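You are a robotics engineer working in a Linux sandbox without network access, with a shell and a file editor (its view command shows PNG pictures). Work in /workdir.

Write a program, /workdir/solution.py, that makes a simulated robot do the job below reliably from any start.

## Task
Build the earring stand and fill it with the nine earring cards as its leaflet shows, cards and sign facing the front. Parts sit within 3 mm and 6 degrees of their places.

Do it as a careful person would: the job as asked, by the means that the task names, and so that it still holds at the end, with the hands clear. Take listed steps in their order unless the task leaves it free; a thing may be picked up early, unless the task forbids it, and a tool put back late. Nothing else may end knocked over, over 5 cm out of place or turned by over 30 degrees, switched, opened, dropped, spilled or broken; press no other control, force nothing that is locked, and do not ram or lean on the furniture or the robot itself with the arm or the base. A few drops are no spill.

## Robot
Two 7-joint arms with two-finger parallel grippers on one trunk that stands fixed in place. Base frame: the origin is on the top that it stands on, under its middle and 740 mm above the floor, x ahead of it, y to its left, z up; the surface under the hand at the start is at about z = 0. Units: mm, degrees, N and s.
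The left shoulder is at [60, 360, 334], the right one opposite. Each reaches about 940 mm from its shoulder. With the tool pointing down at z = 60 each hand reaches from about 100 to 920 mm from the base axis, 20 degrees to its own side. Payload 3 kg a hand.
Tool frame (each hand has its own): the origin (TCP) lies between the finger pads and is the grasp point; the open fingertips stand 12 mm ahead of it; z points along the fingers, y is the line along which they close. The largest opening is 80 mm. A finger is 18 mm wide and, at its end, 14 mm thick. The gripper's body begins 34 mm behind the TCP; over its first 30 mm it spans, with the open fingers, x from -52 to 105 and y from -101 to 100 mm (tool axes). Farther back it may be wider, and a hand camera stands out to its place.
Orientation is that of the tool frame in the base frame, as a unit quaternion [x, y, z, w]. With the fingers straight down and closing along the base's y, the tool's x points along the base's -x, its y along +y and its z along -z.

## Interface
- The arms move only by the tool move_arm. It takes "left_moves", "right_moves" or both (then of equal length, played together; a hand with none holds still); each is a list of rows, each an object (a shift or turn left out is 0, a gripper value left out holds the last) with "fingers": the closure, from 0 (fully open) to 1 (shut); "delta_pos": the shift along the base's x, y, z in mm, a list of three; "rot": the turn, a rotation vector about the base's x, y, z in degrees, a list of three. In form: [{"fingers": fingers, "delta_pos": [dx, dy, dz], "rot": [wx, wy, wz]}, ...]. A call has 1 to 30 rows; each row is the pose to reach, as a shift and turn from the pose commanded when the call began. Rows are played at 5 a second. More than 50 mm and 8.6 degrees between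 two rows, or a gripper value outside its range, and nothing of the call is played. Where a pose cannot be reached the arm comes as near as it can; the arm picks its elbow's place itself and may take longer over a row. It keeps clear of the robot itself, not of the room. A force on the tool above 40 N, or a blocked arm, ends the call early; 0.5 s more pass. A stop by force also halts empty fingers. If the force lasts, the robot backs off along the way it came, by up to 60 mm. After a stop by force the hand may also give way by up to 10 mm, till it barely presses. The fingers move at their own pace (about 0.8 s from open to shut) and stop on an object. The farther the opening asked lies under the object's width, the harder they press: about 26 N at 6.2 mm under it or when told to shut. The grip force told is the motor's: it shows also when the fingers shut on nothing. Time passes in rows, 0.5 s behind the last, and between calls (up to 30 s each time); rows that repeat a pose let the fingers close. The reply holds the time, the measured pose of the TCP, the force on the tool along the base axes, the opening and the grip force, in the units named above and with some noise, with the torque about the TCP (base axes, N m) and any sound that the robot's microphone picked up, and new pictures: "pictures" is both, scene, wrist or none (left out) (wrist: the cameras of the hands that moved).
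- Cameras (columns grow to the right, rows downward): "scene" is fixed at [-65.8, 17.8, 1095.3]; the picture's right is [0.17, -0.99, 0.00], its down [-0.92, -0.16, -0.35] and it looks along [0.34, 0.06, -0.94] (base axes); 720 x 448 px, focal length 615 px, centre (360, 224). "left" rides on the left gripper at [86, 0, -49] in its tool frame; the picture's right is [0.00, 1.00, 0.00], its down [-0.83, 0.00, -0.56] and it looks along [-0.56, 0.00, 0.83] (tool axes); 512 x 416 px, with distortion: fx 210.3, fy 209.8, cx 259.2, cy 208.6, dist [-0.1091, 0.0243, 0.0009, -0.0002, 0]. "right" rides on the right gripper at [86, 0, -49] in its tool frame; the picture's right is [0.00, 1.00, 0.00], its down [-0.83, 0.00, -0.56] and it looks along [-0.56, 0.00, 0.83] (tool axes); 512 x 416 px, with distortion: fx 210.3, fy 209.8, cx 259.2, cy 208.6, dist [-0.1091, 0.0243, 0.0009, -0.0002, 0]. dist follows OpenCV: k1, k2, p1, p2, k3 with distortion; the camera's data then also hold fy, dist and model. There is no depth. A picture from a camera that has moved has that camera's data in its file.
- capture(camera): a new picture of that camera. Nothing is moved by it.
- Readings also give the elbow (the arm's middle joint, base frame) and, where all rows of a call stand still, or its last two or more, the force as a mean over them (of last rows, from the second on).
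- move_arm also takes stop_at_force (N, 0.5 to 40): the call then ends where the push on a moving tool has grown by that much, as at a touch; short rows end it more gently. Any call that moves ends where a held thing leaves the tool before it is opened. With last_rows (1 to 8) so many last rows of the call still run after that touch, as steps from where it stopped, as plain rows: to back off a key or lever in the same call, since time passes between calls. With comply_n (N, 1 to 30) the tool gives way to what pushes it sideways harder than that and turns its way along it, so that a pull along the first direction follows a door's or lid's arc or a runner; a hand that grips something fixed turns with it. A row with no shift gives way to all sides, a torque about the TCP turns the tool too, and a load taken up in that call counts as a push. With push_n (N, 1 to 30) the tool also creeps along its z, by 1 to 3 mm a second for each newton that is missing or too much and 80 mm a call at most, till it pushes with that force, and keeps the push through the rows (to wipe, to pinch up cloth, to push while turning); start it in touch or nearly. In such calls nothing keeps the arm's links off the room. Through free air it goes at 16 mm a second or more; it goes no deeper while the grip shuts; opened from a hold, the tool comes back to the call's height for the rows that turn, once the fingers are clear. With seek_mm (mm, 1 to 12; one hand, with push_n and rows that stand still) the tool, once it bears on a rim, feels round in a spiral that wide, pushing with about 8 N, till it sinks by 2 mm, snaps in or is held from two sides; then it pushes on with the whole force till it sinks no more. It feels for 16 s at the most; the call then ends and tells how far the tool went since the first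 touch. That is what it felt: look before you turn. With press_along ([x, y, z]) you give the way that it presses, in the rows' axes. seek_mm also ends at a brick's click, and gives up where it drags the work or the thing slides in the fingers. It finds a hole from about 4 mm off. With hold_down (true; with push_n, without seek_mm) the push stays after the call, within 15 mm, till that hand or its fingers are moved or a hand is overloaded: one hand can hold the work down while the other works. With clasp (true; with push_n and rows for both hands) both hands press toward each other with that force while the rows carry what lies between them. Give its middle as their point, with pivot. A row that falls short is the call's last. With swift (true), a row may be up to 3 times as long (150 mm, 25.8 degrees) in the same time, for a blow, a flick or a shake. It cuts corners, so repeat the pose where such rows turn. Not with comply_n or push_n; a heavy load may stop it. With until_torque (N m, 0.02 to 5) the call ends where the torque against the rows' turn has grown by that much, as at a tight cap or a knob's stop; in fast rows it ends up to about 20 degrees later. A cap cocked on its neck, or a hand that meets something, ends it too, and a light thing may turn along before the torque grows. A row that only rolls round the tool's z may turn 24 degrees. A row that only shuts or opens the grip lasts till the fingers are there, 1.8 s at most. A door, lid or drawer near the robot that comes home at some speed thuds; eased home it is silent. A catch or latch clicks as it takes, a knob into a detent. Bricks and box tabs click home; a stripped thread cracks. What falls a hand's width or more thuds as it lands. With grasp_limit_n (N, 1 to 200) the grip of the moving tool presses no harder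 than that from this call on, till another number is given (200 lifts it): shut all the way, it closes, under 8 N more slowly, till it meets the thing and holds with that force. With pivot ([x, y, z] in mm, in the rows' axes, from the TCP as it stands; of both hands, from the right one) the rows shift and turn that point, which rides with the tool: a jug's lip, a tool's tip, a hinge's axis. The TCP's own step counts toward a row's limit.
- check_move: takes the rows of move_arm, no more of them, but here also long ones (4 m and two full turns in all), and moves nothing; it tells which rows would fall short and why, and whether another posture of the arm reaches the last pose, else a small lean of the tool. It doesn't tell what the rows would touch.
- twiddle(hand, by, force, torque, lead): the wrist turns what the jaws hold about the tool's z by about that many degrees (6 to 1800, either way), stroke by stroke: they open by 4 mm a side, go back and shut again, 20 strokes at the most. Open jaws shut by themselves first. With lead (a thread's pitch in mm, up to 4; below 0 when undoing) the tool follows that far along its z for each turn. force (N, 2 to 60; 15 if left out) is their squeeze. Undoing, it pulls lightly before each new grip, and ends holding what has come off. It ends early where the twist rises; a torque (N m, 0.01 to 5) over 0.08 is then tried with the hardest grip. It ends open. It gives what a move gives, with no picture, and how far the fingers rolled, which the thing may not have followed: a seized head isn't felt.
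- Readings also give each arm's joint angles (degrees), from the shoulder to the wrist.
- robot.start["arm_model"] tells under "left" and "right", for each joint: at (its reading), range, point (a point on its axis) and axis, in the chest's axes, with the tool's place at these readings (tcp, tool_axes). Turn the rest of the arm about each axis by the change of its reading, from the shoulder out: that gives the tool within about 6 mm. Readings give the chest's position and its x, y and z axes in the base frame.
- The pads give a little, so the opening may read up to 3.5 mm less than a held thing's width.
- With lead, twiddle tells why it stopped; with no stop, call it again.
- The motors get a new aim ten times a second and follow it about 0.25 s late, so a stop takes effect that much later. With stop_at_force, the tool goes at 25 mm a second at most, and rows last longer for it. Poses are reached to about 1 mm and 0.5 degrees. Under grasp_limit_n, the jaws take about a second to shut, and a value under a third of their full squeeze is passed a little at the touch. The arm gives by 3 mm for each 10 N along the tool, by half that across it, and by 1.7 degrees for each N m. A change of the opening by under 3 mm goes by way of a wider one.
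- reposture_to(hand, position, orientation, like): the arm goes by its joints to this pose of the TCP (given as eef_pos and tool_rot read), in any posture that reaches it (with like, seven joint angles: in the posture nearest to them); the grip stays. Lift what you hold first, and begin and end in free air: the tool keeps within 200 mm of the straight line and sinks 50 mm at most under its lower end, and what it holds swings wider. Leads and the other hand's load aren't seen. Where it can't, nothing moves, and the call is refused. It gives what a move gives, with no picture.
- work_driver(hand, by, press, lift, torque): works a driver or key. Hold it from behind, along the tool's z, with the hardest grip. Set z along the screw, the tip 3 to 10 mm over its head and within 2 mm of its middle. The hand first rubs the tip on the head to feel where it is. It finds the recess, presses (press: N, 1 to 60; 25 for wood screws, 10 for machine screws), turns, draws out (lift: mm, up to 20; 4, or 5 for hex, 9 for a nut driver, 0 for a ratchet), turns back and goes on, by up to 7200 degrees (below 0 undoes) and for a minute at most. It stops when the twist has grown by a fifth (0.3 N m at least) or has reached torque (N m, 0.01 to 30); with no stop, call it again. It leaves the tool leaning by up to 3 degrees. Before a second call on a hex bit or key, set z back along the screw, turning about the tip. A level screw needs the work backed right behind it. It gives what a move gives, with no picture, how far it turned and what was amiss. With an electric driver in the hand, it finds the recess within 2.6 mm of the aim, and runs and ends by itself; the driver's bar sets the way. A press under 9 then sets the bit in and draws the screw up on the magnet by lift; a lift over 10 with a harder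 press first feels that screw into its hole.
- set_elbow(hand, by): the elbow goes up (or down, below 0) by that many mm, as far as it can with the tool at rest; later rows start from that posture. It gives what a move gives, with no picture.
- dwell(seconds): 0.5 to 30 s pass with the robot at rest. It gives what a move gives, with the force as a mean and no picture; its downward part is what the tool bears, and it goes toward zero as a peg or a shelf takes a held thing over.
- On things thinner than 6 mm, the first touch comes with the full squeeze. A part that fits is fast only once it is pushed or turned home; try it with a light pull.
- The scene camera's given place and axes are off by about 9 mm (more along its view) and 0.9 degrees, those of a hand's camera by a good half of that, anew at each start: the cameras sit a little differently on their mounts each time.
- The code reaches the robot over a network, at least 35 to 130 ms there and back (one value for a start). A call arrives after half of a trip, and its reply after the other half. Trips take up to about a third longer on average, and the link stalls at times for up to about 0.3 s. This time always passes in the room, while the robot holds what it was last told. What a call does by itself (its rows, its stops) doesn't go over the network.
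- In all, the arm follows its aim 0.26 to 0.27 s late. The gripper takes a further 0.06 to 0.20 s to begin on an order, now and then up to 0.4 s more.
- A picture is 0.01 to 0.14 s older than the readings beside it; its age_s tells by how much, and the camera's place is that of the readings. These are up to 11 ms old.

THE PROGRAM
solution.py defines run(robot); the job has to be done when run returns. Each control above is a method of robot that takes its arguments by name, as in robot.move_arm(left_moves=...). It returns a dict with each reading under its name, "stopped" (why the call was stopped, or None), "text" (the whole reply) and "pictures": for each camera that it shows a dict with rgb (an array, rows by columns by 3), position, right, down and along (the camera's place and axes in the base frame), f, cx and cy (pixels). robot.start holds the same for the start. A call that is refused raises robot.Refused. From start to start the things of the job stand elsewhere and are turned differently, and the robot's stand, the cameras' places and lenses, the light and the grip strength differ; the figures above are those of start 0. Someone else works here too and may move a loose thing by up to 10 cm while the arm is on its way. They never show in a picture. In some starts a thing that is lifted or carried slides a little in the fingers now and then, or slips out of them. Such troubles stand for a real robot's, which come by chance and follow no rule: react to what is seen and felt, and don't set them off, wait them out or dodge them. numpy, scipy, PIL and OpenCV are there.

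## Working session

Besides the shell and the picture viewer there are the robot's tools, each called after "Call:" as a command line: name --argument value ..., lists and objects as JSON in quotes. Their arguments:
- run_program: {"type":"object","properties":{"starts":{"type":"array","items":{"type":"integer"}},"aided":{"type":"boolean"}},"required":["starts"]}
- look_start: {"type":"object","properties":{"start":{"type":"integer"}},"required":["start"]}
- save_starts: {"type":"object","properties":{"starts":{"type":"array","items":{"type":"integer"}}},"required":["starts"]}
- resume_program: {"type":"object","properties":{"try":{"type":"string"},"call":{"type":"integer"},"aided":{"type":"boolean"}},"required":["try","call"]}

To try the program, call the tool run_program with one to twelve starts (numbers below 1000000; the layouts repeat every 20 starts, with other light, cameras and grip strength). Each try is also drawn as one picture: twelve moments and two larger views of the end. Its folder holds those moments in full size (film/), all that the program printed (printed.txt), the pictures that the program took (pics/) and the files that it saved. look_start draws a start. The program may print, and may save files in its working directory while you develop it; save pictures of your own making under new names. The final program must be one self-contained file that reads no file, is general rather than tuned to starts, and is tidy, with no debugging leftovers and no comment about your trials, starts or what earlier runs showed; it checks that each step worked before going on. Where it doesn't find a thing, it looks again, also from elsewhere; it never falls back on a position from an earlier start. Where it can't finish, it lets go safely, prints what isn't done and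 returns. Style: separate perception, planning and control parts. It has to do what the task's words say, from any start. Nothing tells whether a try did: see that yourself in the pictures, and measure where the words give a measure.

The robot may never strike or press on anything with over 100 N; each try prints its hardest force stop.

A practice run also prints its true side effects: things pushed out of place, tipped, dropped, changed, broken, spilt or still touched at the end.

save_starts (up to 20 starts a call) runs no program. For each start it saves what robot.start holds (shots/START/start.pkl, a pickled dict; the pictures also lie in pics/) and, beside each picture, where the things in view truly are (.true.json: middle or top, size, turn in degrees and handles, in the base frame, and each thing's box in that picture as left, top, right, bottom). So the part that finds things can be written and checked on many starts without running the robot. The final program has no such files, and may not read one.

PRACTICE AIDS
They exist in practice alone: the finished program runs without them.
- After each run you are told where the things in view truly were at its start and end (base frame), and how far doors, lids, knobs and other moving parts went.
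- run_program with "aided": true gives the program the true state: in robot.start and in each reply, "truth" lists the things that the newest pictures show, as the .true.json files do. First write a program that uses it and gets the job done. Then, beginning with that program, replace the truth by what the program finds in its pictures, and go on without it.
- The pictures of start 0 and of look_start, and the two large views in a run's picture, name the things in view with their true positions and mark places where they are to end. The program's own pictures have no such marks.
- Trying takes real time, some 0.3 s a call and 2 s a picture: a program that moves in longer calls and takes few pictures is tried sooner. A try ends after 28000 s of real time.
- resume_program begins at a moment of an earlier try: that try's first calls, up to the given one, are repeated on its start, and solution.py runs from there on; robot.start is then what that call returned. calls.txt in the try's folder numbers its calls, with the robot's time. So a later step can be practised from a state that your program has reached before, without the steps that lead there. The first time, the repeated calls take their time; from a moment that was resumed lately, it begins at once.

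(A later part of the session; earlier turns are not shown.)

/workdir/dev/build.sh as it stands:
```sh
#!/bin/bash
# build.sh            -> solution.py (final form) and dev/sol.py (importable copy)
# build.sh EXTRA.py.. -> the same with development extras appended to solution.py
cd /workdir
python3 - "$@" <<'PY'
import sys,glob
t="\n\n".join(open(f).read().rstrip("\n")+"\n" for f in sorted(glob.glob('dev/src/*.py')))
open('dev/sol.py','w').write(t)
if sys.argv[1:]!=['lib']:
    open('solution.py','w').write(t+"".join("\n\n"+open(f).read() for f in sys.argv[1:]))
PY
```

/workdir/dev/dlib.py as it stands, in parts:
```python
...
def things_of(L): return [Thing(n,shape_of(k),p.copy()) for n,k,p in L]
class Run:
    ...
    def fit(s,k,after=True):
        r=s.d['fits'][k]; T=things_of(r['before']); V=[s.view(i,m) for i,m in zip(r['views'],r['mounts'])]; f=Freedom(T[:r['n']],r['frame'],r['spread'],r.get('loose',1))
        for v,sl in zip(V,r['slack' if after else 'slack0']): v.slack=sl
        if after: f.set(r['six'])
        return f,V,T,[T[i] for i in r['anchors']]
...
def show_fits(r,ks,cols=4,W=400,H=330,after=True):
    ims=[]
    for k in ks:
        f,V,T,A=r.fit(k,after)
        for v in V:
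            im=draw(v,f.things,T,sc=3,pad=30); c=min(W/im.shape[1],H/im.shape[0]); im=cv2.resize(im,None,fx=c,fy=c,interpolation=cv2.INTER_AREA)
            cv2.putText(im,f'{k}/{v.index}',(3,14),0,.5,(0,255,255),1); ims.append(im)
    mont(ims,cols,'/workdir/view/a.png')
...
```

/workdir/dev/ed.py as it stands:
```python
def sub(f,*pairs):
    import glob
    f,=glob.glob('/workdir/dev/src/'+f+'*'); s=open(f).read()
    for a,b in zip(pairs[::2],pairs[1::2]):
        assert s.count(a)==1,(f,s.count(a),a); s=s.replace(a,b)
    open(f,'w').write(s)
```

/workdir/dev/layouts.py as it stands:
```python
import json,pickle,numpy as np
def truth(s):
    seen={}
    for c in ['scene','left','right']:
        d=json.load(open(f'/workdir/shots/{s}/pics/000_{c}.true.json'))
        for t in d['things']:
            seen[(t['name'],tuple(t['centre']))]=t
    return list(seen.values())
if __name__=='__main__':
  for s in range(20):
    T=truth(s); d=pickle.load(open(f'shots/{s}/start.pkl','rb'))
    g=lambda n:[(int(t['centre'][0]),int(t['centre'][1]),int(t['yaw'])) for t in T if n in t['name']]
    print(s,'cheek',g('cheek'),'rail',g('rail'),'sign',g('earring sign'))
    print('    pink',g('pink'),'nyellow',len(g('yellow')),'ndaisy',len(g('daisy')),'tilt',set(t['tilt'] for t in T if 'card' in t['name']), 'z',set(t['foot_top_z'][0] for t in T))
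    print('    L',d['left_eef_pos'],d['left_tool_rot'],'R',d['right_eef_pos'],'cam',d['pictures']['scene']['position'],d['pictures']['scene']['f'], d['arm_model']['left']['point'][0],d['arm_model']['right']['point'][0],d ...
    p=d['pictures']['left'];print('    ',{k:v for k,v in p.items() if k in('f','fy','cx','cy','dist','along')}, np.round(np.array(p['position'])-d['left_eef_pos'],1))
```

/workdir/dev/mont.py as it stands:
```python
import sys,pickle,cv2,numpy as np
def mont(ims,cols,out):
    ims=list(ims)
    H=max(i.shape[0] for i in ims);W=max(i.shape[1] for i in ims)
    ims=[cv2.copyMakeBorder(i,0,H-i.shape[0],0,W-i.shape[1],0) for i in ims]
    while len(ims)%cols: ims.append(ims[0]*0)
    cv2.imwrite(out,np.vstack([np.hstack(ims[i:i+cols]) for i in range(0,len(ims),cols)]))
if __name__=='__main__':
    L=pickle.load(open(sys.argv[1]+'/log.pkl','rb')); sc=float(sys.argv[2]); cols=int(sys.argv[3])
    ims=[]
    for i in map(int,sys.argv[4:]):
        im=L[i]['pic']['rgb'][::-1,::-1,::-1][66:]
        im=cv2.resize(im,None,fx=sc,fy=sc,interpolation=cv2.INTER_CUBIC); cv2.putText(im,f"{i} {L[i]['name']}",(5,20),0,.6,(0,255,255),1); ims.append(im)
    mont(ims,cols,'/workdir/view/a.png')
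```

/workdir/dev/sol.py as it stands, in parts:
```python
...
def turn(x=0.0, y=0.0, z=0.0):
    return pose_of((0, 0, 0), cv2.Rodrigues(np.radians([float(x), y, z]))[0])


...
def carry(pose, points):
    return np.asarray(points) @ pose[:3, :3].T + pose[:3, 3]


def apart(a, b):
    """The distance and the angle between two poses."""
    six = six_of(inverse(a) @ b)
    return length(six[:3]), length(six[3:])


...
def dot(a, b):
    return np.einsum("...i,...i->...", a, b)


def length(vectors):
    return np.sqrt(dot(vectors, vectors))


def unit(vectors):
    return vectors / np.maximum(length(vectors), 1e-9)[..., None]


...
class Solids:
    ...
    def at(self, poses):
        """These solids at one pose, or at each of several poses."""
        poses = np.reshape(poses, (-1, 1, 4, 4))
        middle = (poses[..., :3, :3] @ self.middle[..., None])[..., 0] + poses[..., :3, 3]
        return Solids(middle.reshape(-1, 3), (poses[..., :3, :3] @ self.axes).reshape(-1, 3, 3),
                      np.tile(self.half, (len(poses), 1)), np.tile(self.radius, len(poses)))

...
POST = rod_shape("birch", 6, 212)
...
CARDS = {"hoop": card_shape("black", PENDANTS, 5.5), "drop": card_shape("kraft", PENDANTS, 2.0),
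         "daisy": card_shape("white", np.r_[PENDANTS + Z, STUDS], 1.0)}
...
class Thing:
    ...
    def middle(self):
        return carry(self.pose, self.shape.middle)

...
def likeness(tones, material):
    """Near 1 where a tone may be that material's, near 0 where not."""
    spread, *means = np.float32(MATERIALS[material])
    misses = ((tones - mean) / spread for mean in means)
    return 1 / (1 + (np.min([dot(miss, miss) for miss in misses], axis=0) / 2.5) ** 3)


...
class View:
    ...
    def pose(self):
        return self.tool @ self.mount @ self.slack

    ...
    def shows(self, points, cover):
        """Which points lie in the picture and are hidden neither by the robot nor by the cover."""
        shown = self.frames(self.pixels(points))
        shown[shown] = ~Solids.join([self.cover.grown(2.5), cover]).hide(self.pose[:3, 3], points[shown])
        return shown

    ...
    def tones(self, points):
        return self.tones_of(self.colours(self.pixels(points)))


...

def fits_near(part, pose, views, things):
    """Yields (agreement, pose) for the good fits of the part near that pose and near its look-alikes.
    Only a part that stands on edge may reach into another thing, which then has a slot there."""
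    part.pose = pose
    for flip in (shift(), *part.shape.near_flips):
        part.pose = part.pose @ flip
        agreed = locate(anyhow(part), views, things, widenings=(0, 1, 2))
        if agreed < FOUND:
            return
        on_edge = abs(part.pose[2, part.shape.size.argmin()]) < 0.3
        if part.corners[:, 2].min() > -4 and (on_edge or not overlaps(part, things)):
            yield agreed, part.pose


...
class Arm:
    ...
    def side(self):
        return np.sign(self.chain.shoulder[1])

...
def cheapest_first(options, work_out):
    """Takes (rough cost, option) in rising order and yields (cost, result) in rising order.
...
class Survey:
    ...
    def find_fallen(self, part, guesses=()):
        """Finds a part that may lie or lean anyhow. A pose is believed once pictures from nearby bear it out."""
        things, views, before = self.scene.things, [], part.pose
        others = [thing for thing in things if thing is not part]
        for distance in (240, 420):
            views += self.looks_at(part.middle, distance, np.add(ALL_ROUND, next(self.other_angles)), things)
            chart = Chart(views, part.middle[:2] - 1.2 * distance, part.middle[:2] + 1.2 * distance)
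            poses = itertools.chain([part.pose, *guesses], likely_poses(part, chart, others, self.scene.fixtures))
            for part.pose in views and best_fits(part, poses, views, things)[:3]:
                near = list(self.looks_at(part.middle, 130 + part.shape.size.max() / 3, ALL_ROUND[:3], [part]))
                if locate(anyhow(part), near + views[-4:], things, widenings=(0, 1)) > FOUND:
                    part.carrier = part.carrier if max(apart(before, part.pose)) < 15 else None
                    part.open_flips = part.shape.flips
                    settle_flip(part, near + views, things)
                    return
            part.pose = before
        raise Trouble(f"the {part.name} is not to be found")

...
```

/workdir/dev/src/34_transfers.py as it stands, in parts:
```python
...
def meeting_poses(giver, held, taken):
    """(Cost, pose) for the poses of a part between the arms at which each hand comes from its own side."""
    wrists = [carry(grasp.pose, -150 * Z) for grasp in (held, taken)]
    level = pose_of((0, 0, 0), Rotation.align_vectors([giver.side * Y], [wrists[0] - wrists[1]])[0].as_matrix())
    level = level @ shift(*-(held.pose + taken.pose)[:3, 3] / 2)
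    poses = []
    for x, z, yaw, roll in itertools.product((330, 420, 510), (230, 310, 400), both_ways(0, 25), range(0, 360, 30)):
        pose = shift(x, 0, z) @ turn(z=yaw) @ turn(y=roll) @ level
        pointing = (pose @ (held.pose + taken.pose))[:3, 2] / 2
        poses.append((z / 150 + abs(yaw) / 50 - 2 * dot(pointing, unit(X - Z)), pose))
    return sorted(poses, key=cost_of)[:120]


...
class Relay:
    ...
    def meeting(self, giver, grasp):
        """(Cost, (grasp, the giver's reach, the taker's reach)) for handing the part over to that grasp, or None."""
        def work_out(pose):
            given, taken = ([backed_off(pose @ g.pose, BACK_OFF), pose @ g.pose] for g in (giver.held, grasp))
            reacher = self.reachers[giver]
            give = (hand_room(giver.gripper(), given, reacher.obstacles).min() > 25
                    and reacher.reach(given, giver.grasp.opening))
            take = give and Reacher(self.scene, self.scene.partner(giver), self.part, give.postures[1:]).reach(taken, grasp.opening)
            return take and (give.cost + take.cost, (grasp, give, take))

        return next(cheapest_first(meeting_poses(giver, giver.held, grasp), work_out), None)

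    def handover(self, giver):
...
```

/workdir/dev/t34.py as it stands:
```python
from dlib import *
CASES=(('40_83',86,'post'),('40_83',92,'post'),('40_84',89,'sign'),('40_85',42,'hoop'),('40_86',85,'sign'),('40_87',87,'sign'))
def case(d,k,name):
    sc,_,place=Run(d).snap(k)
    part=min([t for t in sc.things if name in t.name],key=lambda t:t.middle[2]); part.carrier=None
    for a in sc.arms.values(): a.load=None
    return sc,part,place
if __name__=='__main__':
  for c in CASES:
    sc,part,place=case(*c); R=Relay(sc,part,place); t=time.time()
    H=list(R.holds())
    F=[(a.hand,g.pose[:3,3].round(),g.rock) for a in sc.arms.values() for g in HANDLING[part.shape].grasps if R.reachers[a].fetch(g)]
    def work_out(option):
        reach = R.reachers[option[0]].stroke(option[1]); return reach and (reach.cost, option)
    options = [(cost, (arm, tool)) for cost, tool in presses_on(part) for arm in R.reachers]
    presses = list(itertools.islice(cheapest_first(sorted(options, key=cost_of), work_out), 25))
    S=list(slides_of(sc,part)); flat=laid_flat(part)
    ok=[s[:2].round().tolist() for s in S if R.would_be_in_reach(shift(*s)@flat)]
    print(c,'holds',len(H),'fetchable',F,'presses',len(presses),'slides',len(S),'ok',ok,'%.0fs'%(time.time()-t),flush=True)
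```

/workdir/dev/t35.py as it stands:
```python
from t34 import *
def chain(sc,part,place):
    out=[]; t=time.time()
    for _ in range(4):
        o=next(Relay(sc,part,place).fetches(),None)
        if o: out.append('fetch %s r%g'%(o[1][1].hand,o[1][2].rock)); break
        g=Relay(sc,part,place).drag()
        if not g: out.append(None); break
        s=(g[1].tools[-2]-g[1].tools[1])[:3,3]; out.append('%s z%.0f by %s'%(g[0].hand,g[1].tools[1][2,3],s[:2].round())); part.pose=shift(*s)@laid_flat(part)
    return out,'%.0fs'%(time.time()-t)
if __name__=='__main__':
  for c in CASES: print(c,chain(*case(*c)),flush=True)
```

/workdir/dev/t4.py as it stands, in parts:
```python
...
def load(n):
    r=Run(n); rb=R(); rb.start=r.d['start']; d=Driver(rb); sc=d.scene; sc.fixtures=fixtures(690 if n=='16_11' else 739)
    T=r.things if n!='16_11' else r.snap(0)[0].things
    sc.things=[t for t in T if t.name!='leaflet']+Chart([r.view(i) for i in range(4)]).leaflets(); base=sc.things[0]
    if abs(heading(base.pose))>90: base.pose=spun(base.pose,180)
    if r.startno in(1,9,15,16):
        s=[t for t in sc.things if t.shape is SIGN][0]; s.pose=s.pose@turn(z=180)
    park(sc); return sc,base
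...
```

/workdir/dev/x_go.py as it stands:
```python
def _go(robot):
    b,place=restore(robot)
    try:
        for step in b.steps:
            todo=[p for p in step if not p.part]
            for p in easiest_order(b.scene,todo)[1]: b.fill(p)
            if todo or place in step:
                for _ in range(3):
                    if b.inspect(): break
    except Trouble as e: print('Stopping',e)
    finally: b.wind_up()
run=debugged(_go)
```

```bash
cd /workdir; dev/py - <<'E'
from ed import sub
sub('22','''def fits_near(''','''def rolled_level(pose):
    """The pose turned about its own z until its y is level."""
    return pose @ turn(z=np.degrees(np.arctan2(pose[2, 1], pose[2, 0])))


def fits_near(''')
sub('50','''                    part.carrier = part.carrier if max(apart(before, part.pose)) < 15 else None
''','''                    part.carrier = part.carrier if length(part.middle - carry(before, part.shape.middle)) < 10 else None
                    part.pose = rolled_level(part.pose) if part.shape is POST else part.pose
''')
E
dev/build.sh lib; dev/py dev/t35.py;  grep -v flipped runs/040_start84/dbg.txt | grep -E "^==|NOTE|TROUBLE|FETCH|HANDOVER|DELIVER|STOP|stop|SOUND|thud|NOROUTE" | awk '/injected/{f=1} f' | head -50 | cut -c1-200
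```

```text
('40_83', 86, 'post') (['left z28 by [ 20. -35.]', 'fetch left r0'], '20s')
('40_83', 92, 'post') (['right z24 by [  0. -40.]', 'fetch left r0'], '9s')
('40_84', 89, 'sign') (['left z36 by [10. 39.]', 'fetch left r-14'], '15s')
('40_85', 42, 'hoop') ([None], '7s')
('40_86', 85, 'sign') (['fetch left r-7'], '1s')
('40_87', 87, 'sign') ([None], '3s')
NOTE injected drop drop card [273. 168. 101.] call 687 snap 42
TROUBLE in advance the drop card slipped out of the fingers snap 43
NOTE find_fallen drop card [273.38 167.92 33. ] call 689 t 1105 snap 44
NOTE found drop card [257.1 176.7 19.6] x [0. 0.01 1. ] z [0.92 -0.38 -0. ] call 726 t 1162 snap 45
NOTE truly [257.0, 177.0, 18.0] -113.0 90 off 2
NOTE not seated [-47.89 200.12 -34.4 114.85 -22.3 114.57]
 FETCH drop card [226.65 189.3 19.6 ] right grasp [10. 0. 33.] [-1. 0. 0.] w50 r0 cost 0.5 [59. 35. 10. 120. -13. 27. 101.] call 726 t 1162 snap 46
 HANDOVER from right grasp [0. 0. 62.] [0. 0. -1.] w1.5 r0 at [423.96 -14.14 395.57] cost 0.6 1.4 call 736 t 1182 snap 47
 HANDOVER from right grasp [0. 0. 2.] [0. 0. 1.] w1.5 r0 at [422.35 -14.21 393.14] cost 0.3 0.9 call 748 t 1197 snap 48
 HANDOVER from left grasp [0. 13. 62.] [0. 0. -1.] w1.5 r0 at [324.59 30.22 310. ] cost 2.5 2.8 call 773 t 1232 snap 49
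TROUBLE in examine the drop card can't be made out in the fingers snap 50
 HANDOVER from left grasp [0. 13. 62.] [0. 0. -1.] w1.5 r0 at [324.59 30.22 310. ] cost 2.2 2.7 call 788 t 1252 snap 51
TROUBLE in examine the drop card can't be made out in the fingers snap 52
 HANDOVER from left grasp [0. 13. 62.] [0. 0. -1.] w1.5 r0 at [324.59 30.22 310. ] cost 2.2 2.7 call 798 t 1266 snap 53
TROUBLE in examine the drop card can't be made out in the fingers snap 54
 HANDOVER from left grasp [0. 13. 62.] [0. 0. -1.] w1.5 r0 at [324.59 30.22 310. ] cost 2.2 2.7 call 809 t 1280 snap 55
TROUBLE in examine the drop card can't be made out in the fingers snap 56
NOTE set_down left call 820 t 1294 snap 57
NOTE find_fallen drop card [360.7 449.57 35.57] call 831 t 1315 snap 58
NOTE found drop card [361.3 412.5 4.4] x [0.01 -0. 1. ] z [-0. 1. 0.] call 870 t 1376 snap 59
NOTE truly [361.0, 413.0, 3.0] -180.0 90 off 2
NOTE not seated [86.94 390.2 -49.69 -69.35 -68.98 -69.06]
 FETCH drop card [361.37 379.46 4.31] left grasp [10. 0. 33.] [-1. 0. 0.] w50 r0 cost 2.2 [71. 39. -57. 158. 93. 32. 17.] call 870 t 1376 snap 60
TROUBLE in fetch the fingers missed the drop card snap 61
NOTE find_fallen drop card [361.32 413.78 4.37] call 894 t 1414 snap 62
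NOTE unlike 912 [-8. -0. -3. 149. 2. 62. -148.] [-33. -0. 23. 149. 2. 62. -148.]
NOTE found drop card [435.2 414.3 4.7] x [0.01 -0. 1. ] z [-0.13 0.99 0. ] call 933 t 1471 snap 63
NOTE truly [435.0, 415.0, 3.0] -173.0 90 off 2
NOTE not seated [165.03 392.27 -49.41 -63.99 -71.94 -63.29]
 FETCH drop card [439.46 381.58 4.59] left grasp [10. 0. 14.] [-1. 0. 0.] w50 r0 cost 1.4 [-5. 21. -0. 156. -1. 4. -87.] call 933 t 1471 snap 64
 HANDOVER from left grasp [0. 24. 65.] [0. -0.87 -0.5 ] w1.5 r0 at [415.3 22.96 383.56] cost 0.7 1.2 call 943 t 1489 snap 65
NOTE examine right call 984 t 1544 snap 66
 DELIVER right 3 cost 1.1 [41. 35. 34. 109. -31. 104. 5.] call 1008 t 1577 snap 67
== right card on the bottom rail call 1060 t 1646 snap 69
 FETCH drop card [225.76 188.34 5. ] right grasp [0. 0. 67.] [0. -0.28 -0.96] w1.5 r0 cost 0.3 [52. 37. 22. 108. -15. 55. 15.] call 1060 t 1646 snap 70
 DELIVER right 3 cost 2.4 [58. -16. -4. 166. -25. 42. -15.] call 1075 t 1671 snap 71
== inspect call 1101 t 1709 snap 72
NOTE not seated [0.4 0.29 0.98 -0.36 5.19 -0.1 ]
== middle card on the bottom rail call 1119 t 1734 snap 73
NOTE straighten middle card on the bottom rail right cost 0.8 call 1119 t 1734 snap 74
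== inspect call 1157 t 1790 snap 75
== left post call 1188 t 1832 snap 76
 FETCH post [460.28 -254.25 6. ] left grasp [0. 0. 196.] [0. 0. -1.] w12 r0 cost 0.3 [57. 41. -1. 78. 0. 61. -39.] call 1188 t 1832 snap 77
 DELIVER left 3 cost 0.3 [20. -1. 28. 134. 1. 47. -43.] call 1201 t 1862 snap 78
== right post call 1220 t 1894 snap 79
 FETCH post [455.62 -297.99 6. ] left grasp [0. 0. 196.] [0.18 -0.1 -0.98] w12 r0 cost 0.5 [61. 41. -2. 80. -5. 48. -153.] call 1220 t 1894 snap 80
 DELIVER left 3 cost 0.3 [50. 11. 7. 120. -17. 44. -111.] call 1233 t 1919 snap 81
== inspect call 1252 t 1952 snap 82
== sign call 1268 t 1979 snap 83
 FETCH sign [417.26 156.89 -0. ] left grasp [0. 0. 27.] [0. 0. -1.] w22 r0 cost 0.3 [29. 20. 0. 152. -1. 8. -53.] call 1268 t 1979 snap 84
```

```bash
cd /workdir; grep -v flipped runs/040_start84/dbg.txt | awk '/snap 47/{f=1} /snap 52/{f=0} f' | cut -c1-170
```

```text
 HANDOVER from right grasp [0. 0. 62.] [0. 0. -1.] w1.5 r0 at [423.96 -14.14 395.57] cost 0.6 1.4 call 736 t 1182 snap 47
 fit129 drop card [90, 91] [-0.02 -0.02 -0.18 -0.19 -0.53 -0.06] agree 0.95 doubt 0.62
 HANDOVER from right grasp [0. 0. 2.] [0. 0. 1.] w1.5 r0 at [422.35 -14.21 393.14] cost 0.3 0.9 call 748 t 1197 snap 48
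 fit130 drop card [92, 93] [1. -0.01 -0.19 -0.08 0.54 0.12] agree 0.94 doubt 0.68
 fit131 drop card [93, 94, 95] [-0.16 -0.03 0.43 -0.21 0.2 0.02] agree 0.88 doubt 0.63
 glide 769 l togo [0.32 -0.29 -0.22] off [-0.32 0.29 0.22] [0.11 0.02 -0.19] F [-0.2, 0.1, 0.2] w 21.8
 glide 770 l togo [0.07 -0.98 -0.83] off [-0.07 0.98 0.83] [0.11 0.02 -0.19] F [0.3, 0.8, -0.9] w 21.8
 grip 1.3 F [-0.5, 0.4, 0.2] [0.04, 0.05, 0.07]
 HANDOVER from left grasp [0. 13. 62.] [0. 0. -1.] w1.5 r0 at [324.59 30.22 310. ] cost 2.5 2.8 call 773 t 1232 snap 49
 fit132 drop card [96, 97] [0. 0. 0. 0. 0. 0.] agree 0.54 doubt 0.73
TROUBLE in examine the drop card can't be made out in the fingers snap 50
 HANDOVER from left grasp [0. 13. 62.] [0. 0. -1.] w1.5 r0 at [324.59 30.22 310. ] cost 2.2 2.7 call 788 t 1252 snap 51
 fit133 drop card [98, 99] [0. 0. 0. 0. 0. 0.] agree 0.38 doubt 0.95
```

```bash
cd /workdir; dev/py - <<'E'
from dlib import *
r=Run('40_84'); show_fits(r,[131,132,133],cols=4)
E
```

```text
(no output)
```

View /workdir/view/a.png

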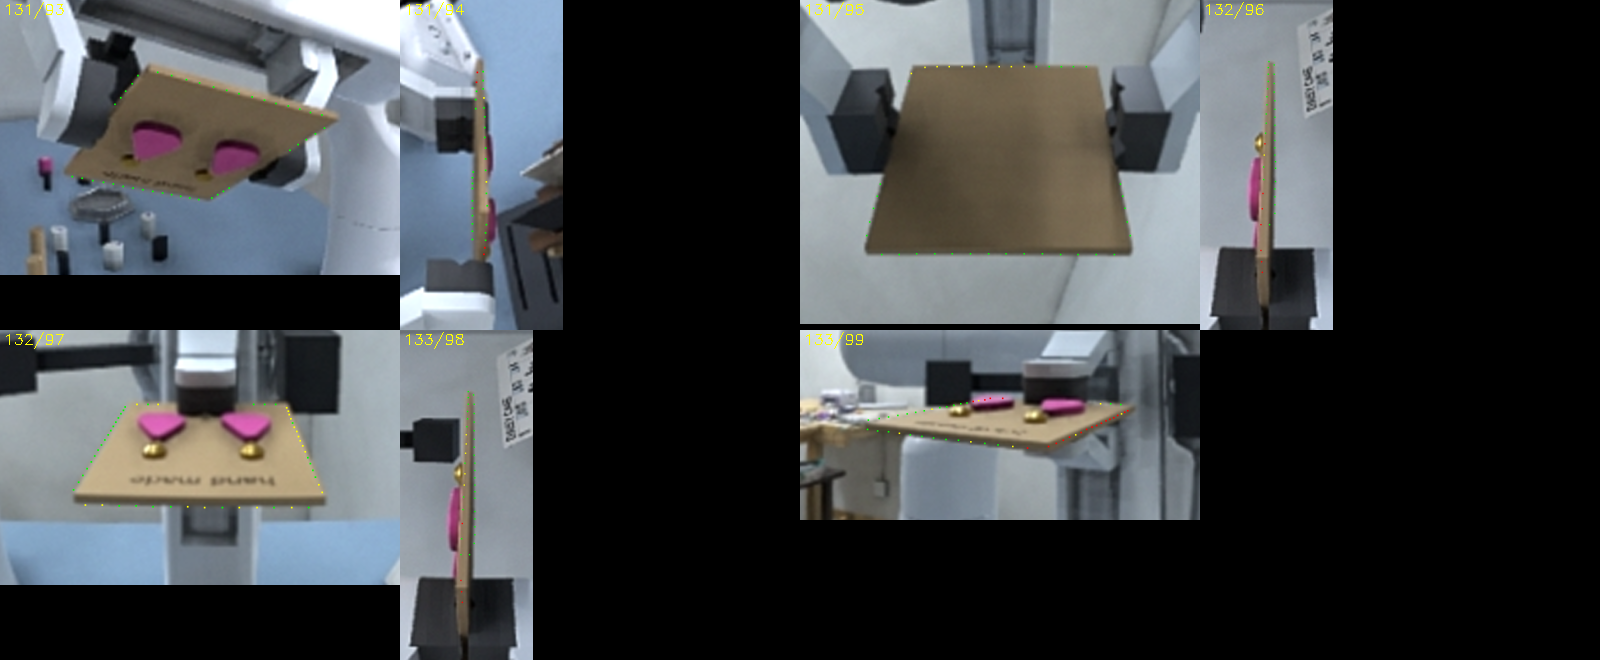

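```bash
cd /workdir; sed -n 1,186p dev/src/21_fit.py; sed -n 198,224p dev/src/21_fit.py; grep -n "MATERIALS" -B3 -A14 dev/src/20_views.py | head -60; grep -n "def face_sights" -A14 dev/src/*.py;  grep -n "def viewpoints" -B16 -A40 dev/src/31_routes.py
```

```text
class Outline:
    """The points of a thing's edges that a view shows. On a rim the thing ends; `out` points away from it."""

    def __init__(self, thing, view, things):
        edges, eye = thing.shape.edges, carry(inverse(thing.pose), view.pose[:3, 3])
        rays, distances = unit(eye - edges.point), length(eye - edges.point)
        facing = dot(edges.normals, rays[:, None])
        breadths = np.abs(facing) * edges.widths
        rim = (facing.max(1) > 0) & (facing.min(1) <= 0)
        crease = ((facing.min(1) > 0) & (dot(edges.normals[:, 0], edges.normals[:, 1]) < 0.5)
                  & (breadths.min(1) * view.picture["f"] > 3 * distances))
        keep = np.flatnonzero((rim | crease) & (distances > 40))
        keep = keep[~thing.shape.core.hide(eye, edges.point[keep] + 0.05 * edges.normals[keep].sum(1))]
        cover = solids_of(other for other in things if other is not thing).grown(1.5)
        keep = keep[view.shows(carry(thing.pose, edges.point[keep]), cover)]
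        out = unit(np.cross(edges.along[keep], rays[keep]))
        out *= np.where(dot(out, edges.normals[keep].sum(1)) < 0, -1, 1)[:, None]
        self.thing, self.view = thing, view
        self.rim, self.breadth = rim[keep], breadths[keep].sum(1)
        self.local = edges.point[keep], edges.along[keep], out
        self.update()

    def update(self):
        """Follows a small change of the thing's or the view's pose."""
        point, along, out = self.local
        rotation = self.thing.pose[:3, :3]
        self.point, self.out = carry(self.thing.pose, point), out @ rotation.T
        self.pixel, ahead, outside = self.view.pixels(self.point + 0.1 * np.array([0 * out, along @ rotation.T, self.out]))
        self.tangent = unit(ahead - self.pixel)
        across = outside - self.pixel
        across -= self.tangent * dot(across, self.tangent)[:, None]
        self.normal, self.scale = unit(across), np.maximum(length(across) / 0.1, 0.05)

    def measure(self, reach):
        """Looks up to `reach` pixels to both sides for the picture's edge: its place and how much it counts."""
        steps = np.arange(-reach - 1.5, reach + 1.6, 0.5)
        lines = self.pixel[:, None] + self.normal[:, None] * steps[:, None]
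        strips = lines[:, None] + np.array([-1.0, 0, 1])[:, None, None] * self.tangent[:, None, None]
        profile = self.view.colours(strips, cv2.INTER_CUBIC).mean(1)
        slope = length((profile[:, 3:] - profile[:, :-3]) @ TO_TONE.T * (1.7, 1.5, 1.5))
        steps = steps[2:-3] + 0.25
        before, here, after = slope[:, :-2], slope[:, 1:-1], slope[:, 2:]
        peaks = np.sqrt(here) * (here >= before) * (here > after) * np.exp(-0.5 * (steps / reach) ** 2)
        own = likeness(self.view.tones_of(profile[self.rim]), self.thing.shape.material)
        peaks[self.rim] *= 1 + 0.7 * (own[:, :-5] - own[:, 5:])
        best = np.arange(len(peaks)), peaks.argmax(1)
        bend = np.maximum(2 * here[best] - before[best] - after[best], 1e-3)
        offset = steps[best[1]] + np.clip(0.25 * (after[best] - before[best]) / bend, -0.25, 0.25)
        self.found = self.pixel + self.normal * offset[:, None]
        self.worth = (peaks[best] > 0) * np.clip((here[best] - 4) / 12, 0, 1)

    def misses(self):
        return dot(self.found - self.pixel, self.normal)

    def slopes(self, frame):
        """How many pixels each point goes outward for a mm or a degree of motion in the frame."""
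        push = self.out * self.scale[:, None]
        return np.c_[push @ frame[:3, :3], np.radians(np.cross(self.point - frame[:3, 3], push) @ frame[:3, :3])]


class Freedom:
    """Things that may shift and turn together, in the axes of a frame and by about the given spread.
    `loose` tells in which of these six ways they may also have gone much farther."""

    def __init__(self, things, frame, spread, loose=1):
        self.things, self.frame, self.spread, self.loose = things, frame, np.maximum(spread, 1e-3), np.array(loose)
        self.origins = [inverse(frame) @ thing.pose for thing in things]
        self.six = np.zeros(6)
        self.covariance = np.diag(self.spread ** 2)

    def set(self, six):
        self.six = six
        for thing, origin in zip(self.things, self.origins):
            thing.pose = self.frame @ motion(six) @ origin

    def doubt(self):
        """The standard deviation of the worst known corner."""
        arms = np.concatenate([carry(origin, t.shape.corners) for t, origin in zip(self.things, self.origins)])
        slopes = [np.c_[np.eye(3), np.radians(np.cross(np.eye(3), arm).T)] for arm in arms]
        return np.sqrt(max(np.trace(slope @ self.covariance @ slope.T) for slope in slopes))


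def search(freedom, views, things, random, trials=450):
    """Moves the free things to where their rims part their own colour from another one, trying many poses."""
    best = freedom.six[None]
    for narrowing, pixels in ((1.2, 12.0), (0.5, 8.0), (0.25, 5.0), (0.12, 3.5), (0.06, 2.5)):
        noise = random.normal(0, freedom.spread, (trials, 6))
        single = np.eye(6)[random.choice(6, trials // 3, p=freedom.spread / freedom.spread.sum())]
        noise *= np.r_[np.zeros((len(best), 6)), 1.2 * single, np.full((trials, 6), narrowing)][:trials]
        sixes = np.resize(best, (trials, 6)) + noise
        turns = freedom.frame[:3, :3] @ Rotation.from_rotvec(sixes[:, 3:], degrees=True).as_matrix()
        shifts = carry(freedom.frame, sixes[:, :3])
        to_frame = inverse(freedom.frame @ motion(freedom.six))
        outlines = [Outline(thing, view, things) for thing in freedom.things for view in views]
        stride = sum(line.rim.sum() for line in outlines) // 160 + 1
        scores = [np.zeros((trials, 1))]
        for line in outlines:
            rim = np.flatnonzero(line.rim)[::stride]
            far = random.uniform(1.2, pixels, len(rim)) / line.scale[rim]
            offsets = np.array([-np.minimum(far, line.breadth[rim] / 2), far])
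            probes = carry(to_frame, line.point[rim] + offsets[..., None] * line.out[rim]).reshape(-1, 3)
            tones = line.view.tones((probes @ turns.transpose(0, 2, 1) + shifts[:, None]).astype(np.float32))
            inside, outside = np.split(tones, 2, axis=1)
            own = likeness(inside, line.thing.shape.material)
            scores.append((0.15 + 0.85 * own) * (0.25 + 0.75 * contrast(inside, outside)))
        score = np.concatenate(scores, axis=1).mean(1) - 0.002 * np.sum((sixes / freedom.spread) ** 2, axis=1)
        best = sixes[np.argsort(-score)[:6]]
        freedom.set(best[0])


VIEW_SPREAD = np.array([0.4, 0.4, 0.4, 0.08, 0.08, 0.08])
MOUNT_SPREAD = np.array([6.0, 6.0, 6.0, 0.5, 0.5, 0.5])


def refine(freedoms, views, things, anchors=(), reaches=(3.0, 2.0, 1.5), mounts=()):
    """Fits the free things, the views' slack and the given mounts to the edges in the pictures.
    The anchors stay where they are and so tie the views down."""
    owners = {thing: k for k, freedom in enumerate(freedoms) for thing in freedom.things}
    spreads = np.concatenate([f.spread for f in freedoms] + [VIEW_SPREAD] * len(views) + [MOUNT_SPREAD] * len(mounts))
    for reach in reaches:
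        outlines = [Outline(thing, view, things) for thing in (*owners, *anchors) for view in views]
        outlines = [line for line in outlines if len(line.point)]
        for line in outlines:
            line.measure(reach)
        for tolerance in (reach / 2, reach / 3, reach / 4):
            state = np.concatenate([f.six for f in freedoms] + [six_of(view.slack) for view in views]
                                   + [six_of(inverse(GIVEN_MOUNT) @ mount) for mount in mounts])
            matrix, vector = np.diag(spreads ** -2), -state / spreads ** 2
            for line in outlines:
                line.update()
                camera = -line.slopes(line.view.pose)
                blocks = {len(freedoms) + views.index(line.view): camera}
                blocks.update({len(freedoms) + len(views) + k: camera
                               for k, mount in enumerate(mounts) if mount is line.view.mount})
                if line.thing in owners:
                    freedom = freedoms[owners[line.thing]]
                    blocks[owners[line.thing]] = line.slopes(freedom.frame @ shift(*freedom.six[:3]))
                columns = (6 * np.array(list(blocks))[:, None] + np.arange(6)).ravel()
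                slopes, misses = np.hstack(list(blocks.values())), line.misses()
                weighted = slopes.T * line.worth / (1 + (misses / tolerance) ** 2)
                matrix[np.ix_(columns, columns)] += weighted @ slopes
                vector[columns] += weighted @ misses
            covariance = np.linalg.inv(matrix)
            steps = iter((covariance @ vector).reshape(-1, 6))
            for k, freedom in enumerate(freedoms):
                freedom.set(freedom.six + next(steps))
                freedom.covariance = covariance[6 * k:6 * k + 6, 6 * k:6 * k + 6]
            for view in views:
                view.slack = view.slack @ motion(next(steps))
            for mount in mounts:
                mount[:] = mount @ motion(next(steps))


def agreement(subjects, views, things):
    """From 0 to 1: how well the pictures bear out the subjects' edges and colours.
    A few points prove little, and neither does the colour of what shows only as a thin strip."""
    edges, colours, weights = [np.zeros(5 * max(len(views) - 1, 1))], [0.5], [1.0]
    for thing, view in itertools.product(subjects, views):
        shape, line = thing.shape, Outline(thing, view, things)
        line.measure(2.0)
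        inside = line.point - line.out * np.minimum(2.5 / line.scale, line.breadth / 2)[:, None]
        own = np.minimum(0.4 + 2 * likeness(view.tones(inside), shape.material), 1)
        edges.append((own * np.minimum(2 * line.worth, 1) * np.clip(2 - np.abs(line.misses()), 0, 1))[line.rim])
        cover = Solids.join([solids_of(other for other in things if other is not thing), shape.trim.at(thing.pose)])
        inner = carry(thing.pose, shape.inner)
        pixels = view.pixels(inner[view.shows(inner, cover)])
        if len(pixels) > 3:
            colours.append(likeness(view.tones_of(view.colours(pixels)), shape.material).mean())
            weights.append(len(pixels) * min(np.linalg.eigvalsh(np.cov(pixels.T))[0] / 20 + 0.05, 1))
    return min(np.concatenate(edges).mean(), 1.3 * np.average(colours, weights=weights))


def marking_evidence(thing, pose, views, things):
    """Above 0 if the pictures show the thing's markings where that pose has them, below 0 if they show none there."""
    cover, evidence = solids_of(other for other in things if other is not thing), 0.0
    for marking, view in itertools.product(thing.shape.markings, views):
        points, plain = carry(pose, marking.points), carry(pose, marking.plain)
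        ray = view.pose[:3, 3] - points.mean(0)
        weight = (dot(unit(ray), pose[:3, :3] @ marking.normal) - 0.2) * 200 / length(ray) / len(points)
        marked, plain = (view.tones(group[view.shows(group, cover)]) for group in (points, plain))
        if weight > 0 and len(plain):
            own = np.average(plain, axis=0, weights=likeness(plain, thing.shape.material) + 1e-3)
            evidence += weight * np.sum(contrast(marked / marking.boldness, own / marking.boldness) - 0.45)
    return evidence


FOUND, CERTAIN = 0.55, 0.82


def locate(freedom, views, things, anchors=(), widenings=(1, 1, 1)):
    """Finds the free things near where they are thought to be, and returns the agreement. Each attempt searches
    in the spread times a widening, or not at all if that is 0. Things that aren't found stay where they were."""
    spread, slacks, results = freedom.spread, [view.slack for view in views], []
    for attempt, widening in enumerate(widenings):
        freedom.spread = spread * np.maximum(widening * freedom.loose, 1)
        if widening:
            search(freedom, views, things, np.random.default_rng(attempt))
        refine([freedom], views, things, anchors)
        agreed = agreement(freedom.things, views, things)
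        results.append((agreed - 0.03 * np.log2(1 + widening), agreed, freedom.six, freedom.covariance,
                        [view.slack for view in views]))
        freedom.set(np.zeros(6))
        for view, slack in zip(views, slacks):
            view.slack = slack
        if agreed > CERTAIN:
            break
    _, agreed, six, freedom.covariance, slacks = max(results, key=lambda result: result[0])
    freedom.spread = spread
    if agreed > FOUND:
        freedom.set(six)
        for view, slack in zip(views, slacks):
            view.slack = slack
    return agreed
7-# A tone is a colour told against the table's, in logarithms: lightness, warmth and greenness.
8-# Each material has a spread, and its tones from full light to deep shade.
9-TO_TONE = np.array([[1 / 3, 1 / 3, 1 / 3], [1, 0, -1], [-0.5, 1, -0.5]], np.float32)
10:MATERIALS = {
11-    "table": ((0.22, 0.06, 0.03), (-0.05, 0.01, 0.0), (-0.45, 0.03, 0.0)),
12-    "walnut": ((0.30, 0.11, 0.028), (-0.65, 0.61, -0.036), (-1.20, 0.74, -0.03), (-1.35, 0.52, -0.035)),
13-    "birch": ((0.30, 0.11, 0.028), (-0.10, 0.64, 0.04), (-0.58, 0.58, 0.032), (-0.95, 0.73, 0.03)),
14-    "grey": ((0.30, 0.07, 0.035), (-0.72, 0.19, -0.015), (-1.28, 0.19, -0.02)),
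15-    "black": ((0.30, 0.10, 0.045), (-1.12, 0.23, -0.02), (-1.50, 0.23, -0.02), (-1.90, 0.28, -0.02)),
16-    "kraft": ((0.30, 0.13, 0.032), (-0.45, 0.71, 0.04), (-1.05, 0.73, 0.035)),
17-    "white": ((0.30, 0.08, 0.03), (0.05, 0.28, 0.0), (-0.52, 0.29, 0.0), (-0.70, 0.41, 0.0)),
18-}
19-
20-
21-def likeness(tones, material):
22-    """Near 1 where a tone may be that material's, near 0 where not."""
23:    spread, *means = np.float32(MATERIALS[material])
24-    misses = ((tones - mean) / spread for mean in means)
25-    return 1 / (1 + (np.min([dot(miss, miss) for miss in misses], axis=0) / 2.5) ** 3)
26-
27-
28-def contrast(tones, others):
29-    """From 0 to 1: how clearly the tones differ from the others."""
30-    return np.minimum(length((tones - others) * np.float32((2.0, 3.5, 6.0))), 1)
31-
32-
33-def table_colour_in(picture):
34-    """The logarithm of the table's colour. The table is the bluest thing in the room."""
35-    logs = np.log(picture["rgb"][::4, ::4].reshape(-1, 3) + np.float32(10))
36-    blueness = logs[:, 2] - logs[:, 0]
37-    return np.median(logs[blueness > np.percentile(blueness, 97) - 0.07], axis=0)
dev/src/31_routes.py:176:def face_sights(part):
dev/src/31_routes.py-177-    """Wishes for a picture of either broad side of a part in the air."""
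dev/src/31_routes.py-178-    normal = part.pose[:3, part.shape.size.argmin()]
dev/src/31_routes.py-179-    return [Sight(carry(part.pose, part.shape.inner[:12]), np.degrees(np.arctan2(y, x)),
dev/src/31_routes.py-180-                  np.clip(np.degrees(np.arcsin(-z)), 20, 70), 110 + part.shape.size.max() / 2) for x, y, z in (normal, -normal)]
dev/src/31_routes.py-181-
dev/src/31_routes.py-182-
dev/src/31_routes.py-183-def viewpoints(scene, arm, sight, subjects, partner_postures):
dev/src/31_routes.py-184-    """Yields (cost, posture) for pictures that come near the wish. The subjects don't count as hiding the points."""
dev/src/31_routes.py-185-    obstacles, gripper = scene.obstacles(arm, (), partner_postures), arm.gripper()
dev/src/31_routes.py-186-    cover = Solids.join([solids_of(thing for thing in scene.things if thing not in subjects), scene.partner(arm).solids()])
dev/src/31_routes.py-187-    points = np.reshape(sight.points, (-1, 3))
dev/src/31_routes.py-188-    rolls = {sight.roll + off: sight.roll_cost * abs(off) / 90 for off in range(-135, 181, 45)}
dev/src/31_routes.py-189-    to_tool = np.array([turn(y=90) @ turn(z=roll - 90) @ turn(x=-15) @ inverse(arm.mount) for roll in rolls])
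dev/src/31_routes.py-190-    options = []
167-    roll_cost: float = 0.3
168-
169-
170-def showing(arm):
171-    """The posture in which the arm shows its load to the other: the front, if it is open which way round it is."""
172-    turned_away = (arm.chain.tools(SHOWING)[0] @ arm.grip)[1, 0] * arm.side < 0
173-    return np.r_[SHOWING[:6], SHOWING[6] - 180] if turned_away and arm.load.open_flips else SHOWING
174-
175-
176-def face_sights(part):
177-    """Wishes for a picture of either broad side of a part in the air."""
178-    normal = part.pose[:3, part.shape.size.argmin()]
179-    return [Sight(carry(part.pose, part.shape.inner[:12]), np.degrees(np.arctan2(y, x)),
180-                  np.clip(np.degrees(np.arcsin(-z)), 20, 70), 110 + part.shape.size.max() / 2) for x, y, z in (normal, -normal)]
181-
182-
183:def viewpoints(scene, arm, sight, subjects, partner_postures):
184-    """Yields (cost, posture) for pictures that come near the wish. The subjects don't count as hiding the points."""
185-    obstacles, gripper = scene.obstacles(arm, (), partner_postures), arm.gripper()
186-    cover = Solids.join([solids_of(thing for thing in scene.things if thing not in subjects), scene.partner(arm).solids()])
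187-    points = np.reshape(sight.points, (-1, 3))
188-    rolls = {sight.roll + off: sight.roll_cost * abs(off) / 90 for off in range(-135, 181, 45)}
189-    to_tool = np.array([turn(y=90) @ turn(z=roll - 90) @ turn(x=-15) @ inverse(arm.mount) for roll in rolls])
190-    options = []
191-    for swung, dipped, farther in itertools.product(np.arange(-2, 2.1, 0.5), (-12, 0, 12, 24), (1, 1.3, 1.7)):
192-        eye = (shift(*points.mean(0)) @ turn(z=sight.azimuth + swung * sight.swing) @ turn(y=sight.dip + dipped)
193-               @ shift(-sight.distance * farther))
194-        cost = swung ** 2 + (dipped / 15) ** 2 + 4 * (farther - 1) + 8 * cover.hide(eye[:3, 3], points).mean()
195-        options += [(cost + extra, tool) for extra, tool in zip(rolls.values(), eye @ to_tool)]
196-
197-    def work_out(tool):
198-        found = hand_room(gripper, [tool], obstacles)[0] > 18 and best_postures(arm, [tool], gripper, obstacles)
199-        return found and (found[0], found[1][0])
200-
201-    return cheapest_first(sorted(options, key=cost_of), work_out)
```

```bash
cd /workdir; dev/py - <<'E'
from dlib import *
import collections
# tones of held cards over many runs, as a function of how far the face looks up
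D=collections.defaultdict(list)
for d in sorted(glob.glob('/workdir/runs/0[34]*')):
    try: r=Run(os.path.basename(d).replace('start',''))
    except Exception as e: continue
    for k,F in enumerate(r.d['fits']):
        if F['n']!=1: continue
        t=things_of(F['before'][:1])[0]
        if 'card' not in t.name or abs(t.pose[2,0])<0.5 or F['spread'][1]>0.3: continue
        try: f,V,T,A=r.fit(k)
        except Exception: continue
        t=T[0]
        for v in V:
            ray=unit(v.pose[:3,3]-t.middle); c=dot(ray,t.pose[:3,0])
            if abs(c)<.15: continue
            P=carry(t.pose,t.shape.inner); P=P[v.shows(P,t.shape.trim.at(t.pose))]
            if len(P)>5: tn=v.tones(P); D[t.name].append((round(np.sign(c)*t.pose[2,0],1),round(abs(c),2),np.median(tn,0).round(2).tolist(),round(float(likeness(tn,t.shape.material).mean()),2),round(t.middle[2]),d[-11:],k))
for k,v in D.items():
    print(k,len(v))
    for e in sorted(v,key=lambda e:e[3])[:9]: print('  ',*[np.round(x,2) if not isinstance(x,str) else x for x in e])
E
```

```text
hoop card 25
   1.0 0.34 [-0.36  0.22 -0.02] 0.13 230 040_start85 102
   1.0 0.95 [-0.64  0.22 -0.02] 0.43 230 040_start85 103
   1.0 0.95 [-0.64  0.23 -0.02] 0.43 230 040_start85 104
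   -0.6 0.59 [-1.33  0.19 -0.01] 0.83 392 040_start87 102
   -0.6 0.59 [-1.33  0.19 -0.01] 0.83 392 040_start87 103
   -0.7 0.39 [-1.42  0.12 -0.02] 0.84 397 030_start56 121
   -0.7 0.39 [-1.42  0.12 -0.02] 0.84 397 030_start56 122
   0.9 1.0 [-0.83  0.2  -0.03] 0.86 229 040_start85 101
   0.7 0.41 [-1.06  0.22 -0.01] 0.87 397 030_start56 121
daisy card 37
   0.6 0.5 [ 0.33  0.3  -0.01] 0.92 391 040_start86 153
   0.5 1.0 [0.07 0.3  0.01] 0.97 221 032_start62 145
   0.6 0.5 [ 0.27  0.3  -0.  ] 0.97 391 040_start86 152
   0.5 0.91 [0.03 0.31 0.  ] 0.98 229 030_start58 151
   0.5 0.91 [0.01 0.31 0.  ] 0.98 229 030_start58 152
   0.5 0.98 [0.23 0.29 0.01] 0.98 209 037_start74 120
   1.0 0.55 [0.2  0.27 0.01] 0.98 230 039_start78 7
   1.0 0.55 [0.21 0.27 0.01] 0.98 230 039_start78 8
   0.5 0.97 [ 0.15  0.31 -0.  ] 0.99 223 030_start58 149
drop card 29
   1.0 0.35 [0.14 0.69 0.04] 0.35 310 040_start84 132
   0.7 0.63 [-0.16  0.7   0.04] 0.82 392 040_start84 146
   0.7 0.63 [-0.19  0.71  0.04] 0.85 392 040_start84 147
   0.6 0.7 [-0.59  0.7   0.04] 0.89 391 040_start87 136
   0.7 0.47 [-0.78  0.68  0.04] 0.94 395 040_start87 139
   0.5 0.49 [-0.17  0.71  0.04] 0.95 391 040_start83 145
   0.5 0.56 [-0.17  0.71  0.04] 0.95 395 040_start86 161
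   0.7 0.47 [-0.8   0.68  0.04] 0.96 395 040_start87 140
   -0.7 0.44 [-0.55  0.64  0.04] 0.97 392 040_start84 146
```

```bash
cd /workdir; dev/py - <<'E'
from ed import sub
sub('20','''"kraft": ((0.30, 0.13, 0.032), (-0.45''','''"kraft": ((0.30, 0.13, 0.032), (0.0, 0.70, 0.04), (-0.45''')
sub('34','''each hand comes from its own side."""''','''each hand comes from its own side.
    A card is hard to make out if it faces the ceiling's light."""
    glare = 3 * (giver.load.shape in CARDS.values())''',
'''abs(yaw) / 50 - 2 * dot(pointing, unit(X - Z)), pose))''','''abs(yaw) / 50 - 2 * dot(pointing, unit(X - Z)) + glare * pose[2, 0] ** 4, pose))''',
'''for handing the part over to that grasp, or None."""''','''for handing the part over to that grasp, or None.
        After each failure the hands meet elsewhere."""''',
'''        return next(cheapest_first(meeting_poses(giver, giver.held, grasp), work_out), None)
''','''        meetings = cheapest_first(meeting_poses(giver, giver.held, grasp), work_out)
        return [None, *itertools.islice(meetings, 1 + len(self.failed))][-1]
''')
E
grep -v flipped runs/040_start84/dbg.txt | awk '/snap 60/{f=1} /snap 62/{f=0} f' | cut -c1-170; for s in 80 81; do echo; grep -v flipped runs/040_start$s/dbg.txt | grep -B9 -A8 "fingers met" | cut -c1-170; done
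```

```text
 FETCH drop card [361.37 379.46 4.31] left grasp [10. 0. 33.] [-1. 0. 0.] w50 r0 cost 2.2 [71. 39. -57. 158. 93. 32. 17.] call 870 t 1376 snap 60
 fit141 drop card [111] [-0.01 1.31 0. -0. -0. 0.06] agree 0.93 doubt 0.75
 glide 890 l togo [1.14 -0.44 -0.93] off [-1.14 0.44 0.93] [0.07 0.15 -0.2 ] F [-0.1, -0.6, 0.1] w 66.1
 glide 891 l TOUCH togo [0.15 -0.63 -4.73] off [-0.18 0.63 0. ] [0. 0. 0.] F [-1.1, -0.3, 0.7] w 66.1
TROUBLE in fetch the fingers missed the drop card snap 61

NOTE found drop card [249.4 308.6 42.1] x [0.94 0.04 -0.34] z [0.34 0.02 0.94] call 627 t 1033 snap 40
NOTE truly [248.0, 309.0, 42.0] -87.0 20 off 1
NOTE found drop card [249.4 308.6 42.1] 3
 FETCH drop card [238.17 307.96 11.02] right grasp [0. 0. 56.] [0. 0. -1.] w50 r0 cost 0.6 [62. 51. 10. 81. 12. 57. -121.] call 627 t 1033 snap 41
 fit155 drop card [90] [18.84 1.04 -0. 0. 0. 0.66] agree 0.65 doubt 9.03
 FETCH drop card [257.02 308.86 11.02] right grasp [0. 0. 62.] [0. 0. -1.] w1.5 r0 cost 0.4 [62. 53. 9. 78. 12. 60. -33.] call 636 t 1048 snap 42
 fit156 drop card [91] [-0.63 -0.04 0. -0. -0. -0.14] agree 0.60 doubt 3.06
 glide 643 r togo [-0. -0.22 -0.44] off [0. 0.22 0.44] [0.02 0.02 -0.05] F [1.0, 0.6, -0.3] w 21.2
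 glide 644 r TOUCH togo [-3.1 -1.05 -8.57] off [0. 0.88 -0.02] [0. 0. 0.] F [-0.7, 0.0, 1.1] w 21.2
TROUBLE in fetch the fingers met something over the drop card snap 43
NOTE look_over call 645 t 1066 snap 44
 fit157 base [95, 93, 94] [-0.56 -0.11 0. 0. -0. -0.02] agree 0.91 doubt 0.58
 fit158 parts block [93, 95, 92] [0.06 0.33 -0. -0. -0. 0.03] agree 0.89 doubt 0.67
 fit159 card block [95, 94, 93] [0.33 -0.38 -0. 0. -0. 0.09] agree 0.84 doubt 0.78
 fit160 sign [95, 94, 93] [-0.19 -0.08 0. 0. 0. 0.54] agree 0.85 doubt 0.83
NOTE find_fallen drop card [267.57 309.65 42.05] call 666 t 1094 snap 45
 fit161 drop card [96, 97, 98, 99] [0. 0. 0. 0. 0. 0.] agree 0.24 doubt 2.46
 fit162 drop card [96, 97, 98, 99] [0. 0. 0. 0. 0. 0.] agree 0.46 doubt 8.08

 fit71 rail [39, 40, 41, 42] [0.03 0.29 0.14 -0.02 -0.01 -0.09] agree 0.94 doubt 0.62
 fit72 rail [43, 44, 45, 39, 40, 41, 42] [0.09 -0.06 0.1 -0.01 0.02 -0. ] agree 0.94 doubt 0.45
NOTE found rail [382.3 -356.9 9.8] x [0.03 -1. 0. ] z [0. 0. 1.] call 324 t 506 snap 19
NOTE truly [382.0, -357.0, 10.0] 2.0 0 off 0
NOTE not seated [12.98 -287.01 -112.72 -0.14 -0.1 -88.05]
 FETCH rail [382.27 -356.93 0.28] left grasp [0. 0. 17.5] [0. 0.28 -0.96] w18 r0 cost 1.5 [63. 68. 10. 59. -31. 51. 87.] call 324 t 506 snap 20
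 fit73 rail [46] [0.27 -0.18 0. -0. 0. -0.08] agree 0.93 doubt 0.71
 glide 333 l togo [-0.1 -0.4 0.18] off [0.1 0.4 -0.18] [-0.13 0.1 0.16] F [-0.2, -0.3, 0.4] w 32.8
 glide 334 l TOUCH togo [0.05 0.83 -15.62] off [0.03 -0.87 0. ] [0. -0. 0.] F [0.4, -1.0, -0.3] w 32.8
TROUBLE in fetch the fingers met something over the rail snap 21
NOTE look_over call 335 t 525 snap 22
 fit74 base [50, 48, 49] [-0.18 -0.06 -0. -0. -0. -0.1 ] agree 0.91 doubt 0.62
 fit75 parts block [50, 49, 48] [-0.42 0.38 -0. -0. -0. 0.05] agree 0.93 doubt 0.69
 fit76 card block [48, 50, 47] [-0.18 -0.24 0. 0. -0. 0.04] agree 0.95 doubt 0.70
 fit77 sign [48, 50, 47] [0.22 -0.02 0. -0. 0. -0.21] agree 0.90 doubt 0.77
NOTE find_fallen rail [382.55 -357.09 9.78] call 365 t 562 snap 23
 fit78 rail [51, 52, 53, 54] [-16.03 -52.26 -0.11 0.08 -1.49 0.12] agree 0.91 doubt 0.67
 fit79 rail [55, 56, 57, 51, 52, 53, 54] [-0.21 0.01 0.14 -0.05 1.41 -0.03] agree 0.93 doubt 0.43
```

```bash
cd /workdir; dev/build.sh lib; dev/py dev/mkres.py 40_84:88 40_86:84; dev/build.sh dev/x_debug.py dev/x_job.py dev/x_res.py dev/x_go.py
```

```text
(no output)
```

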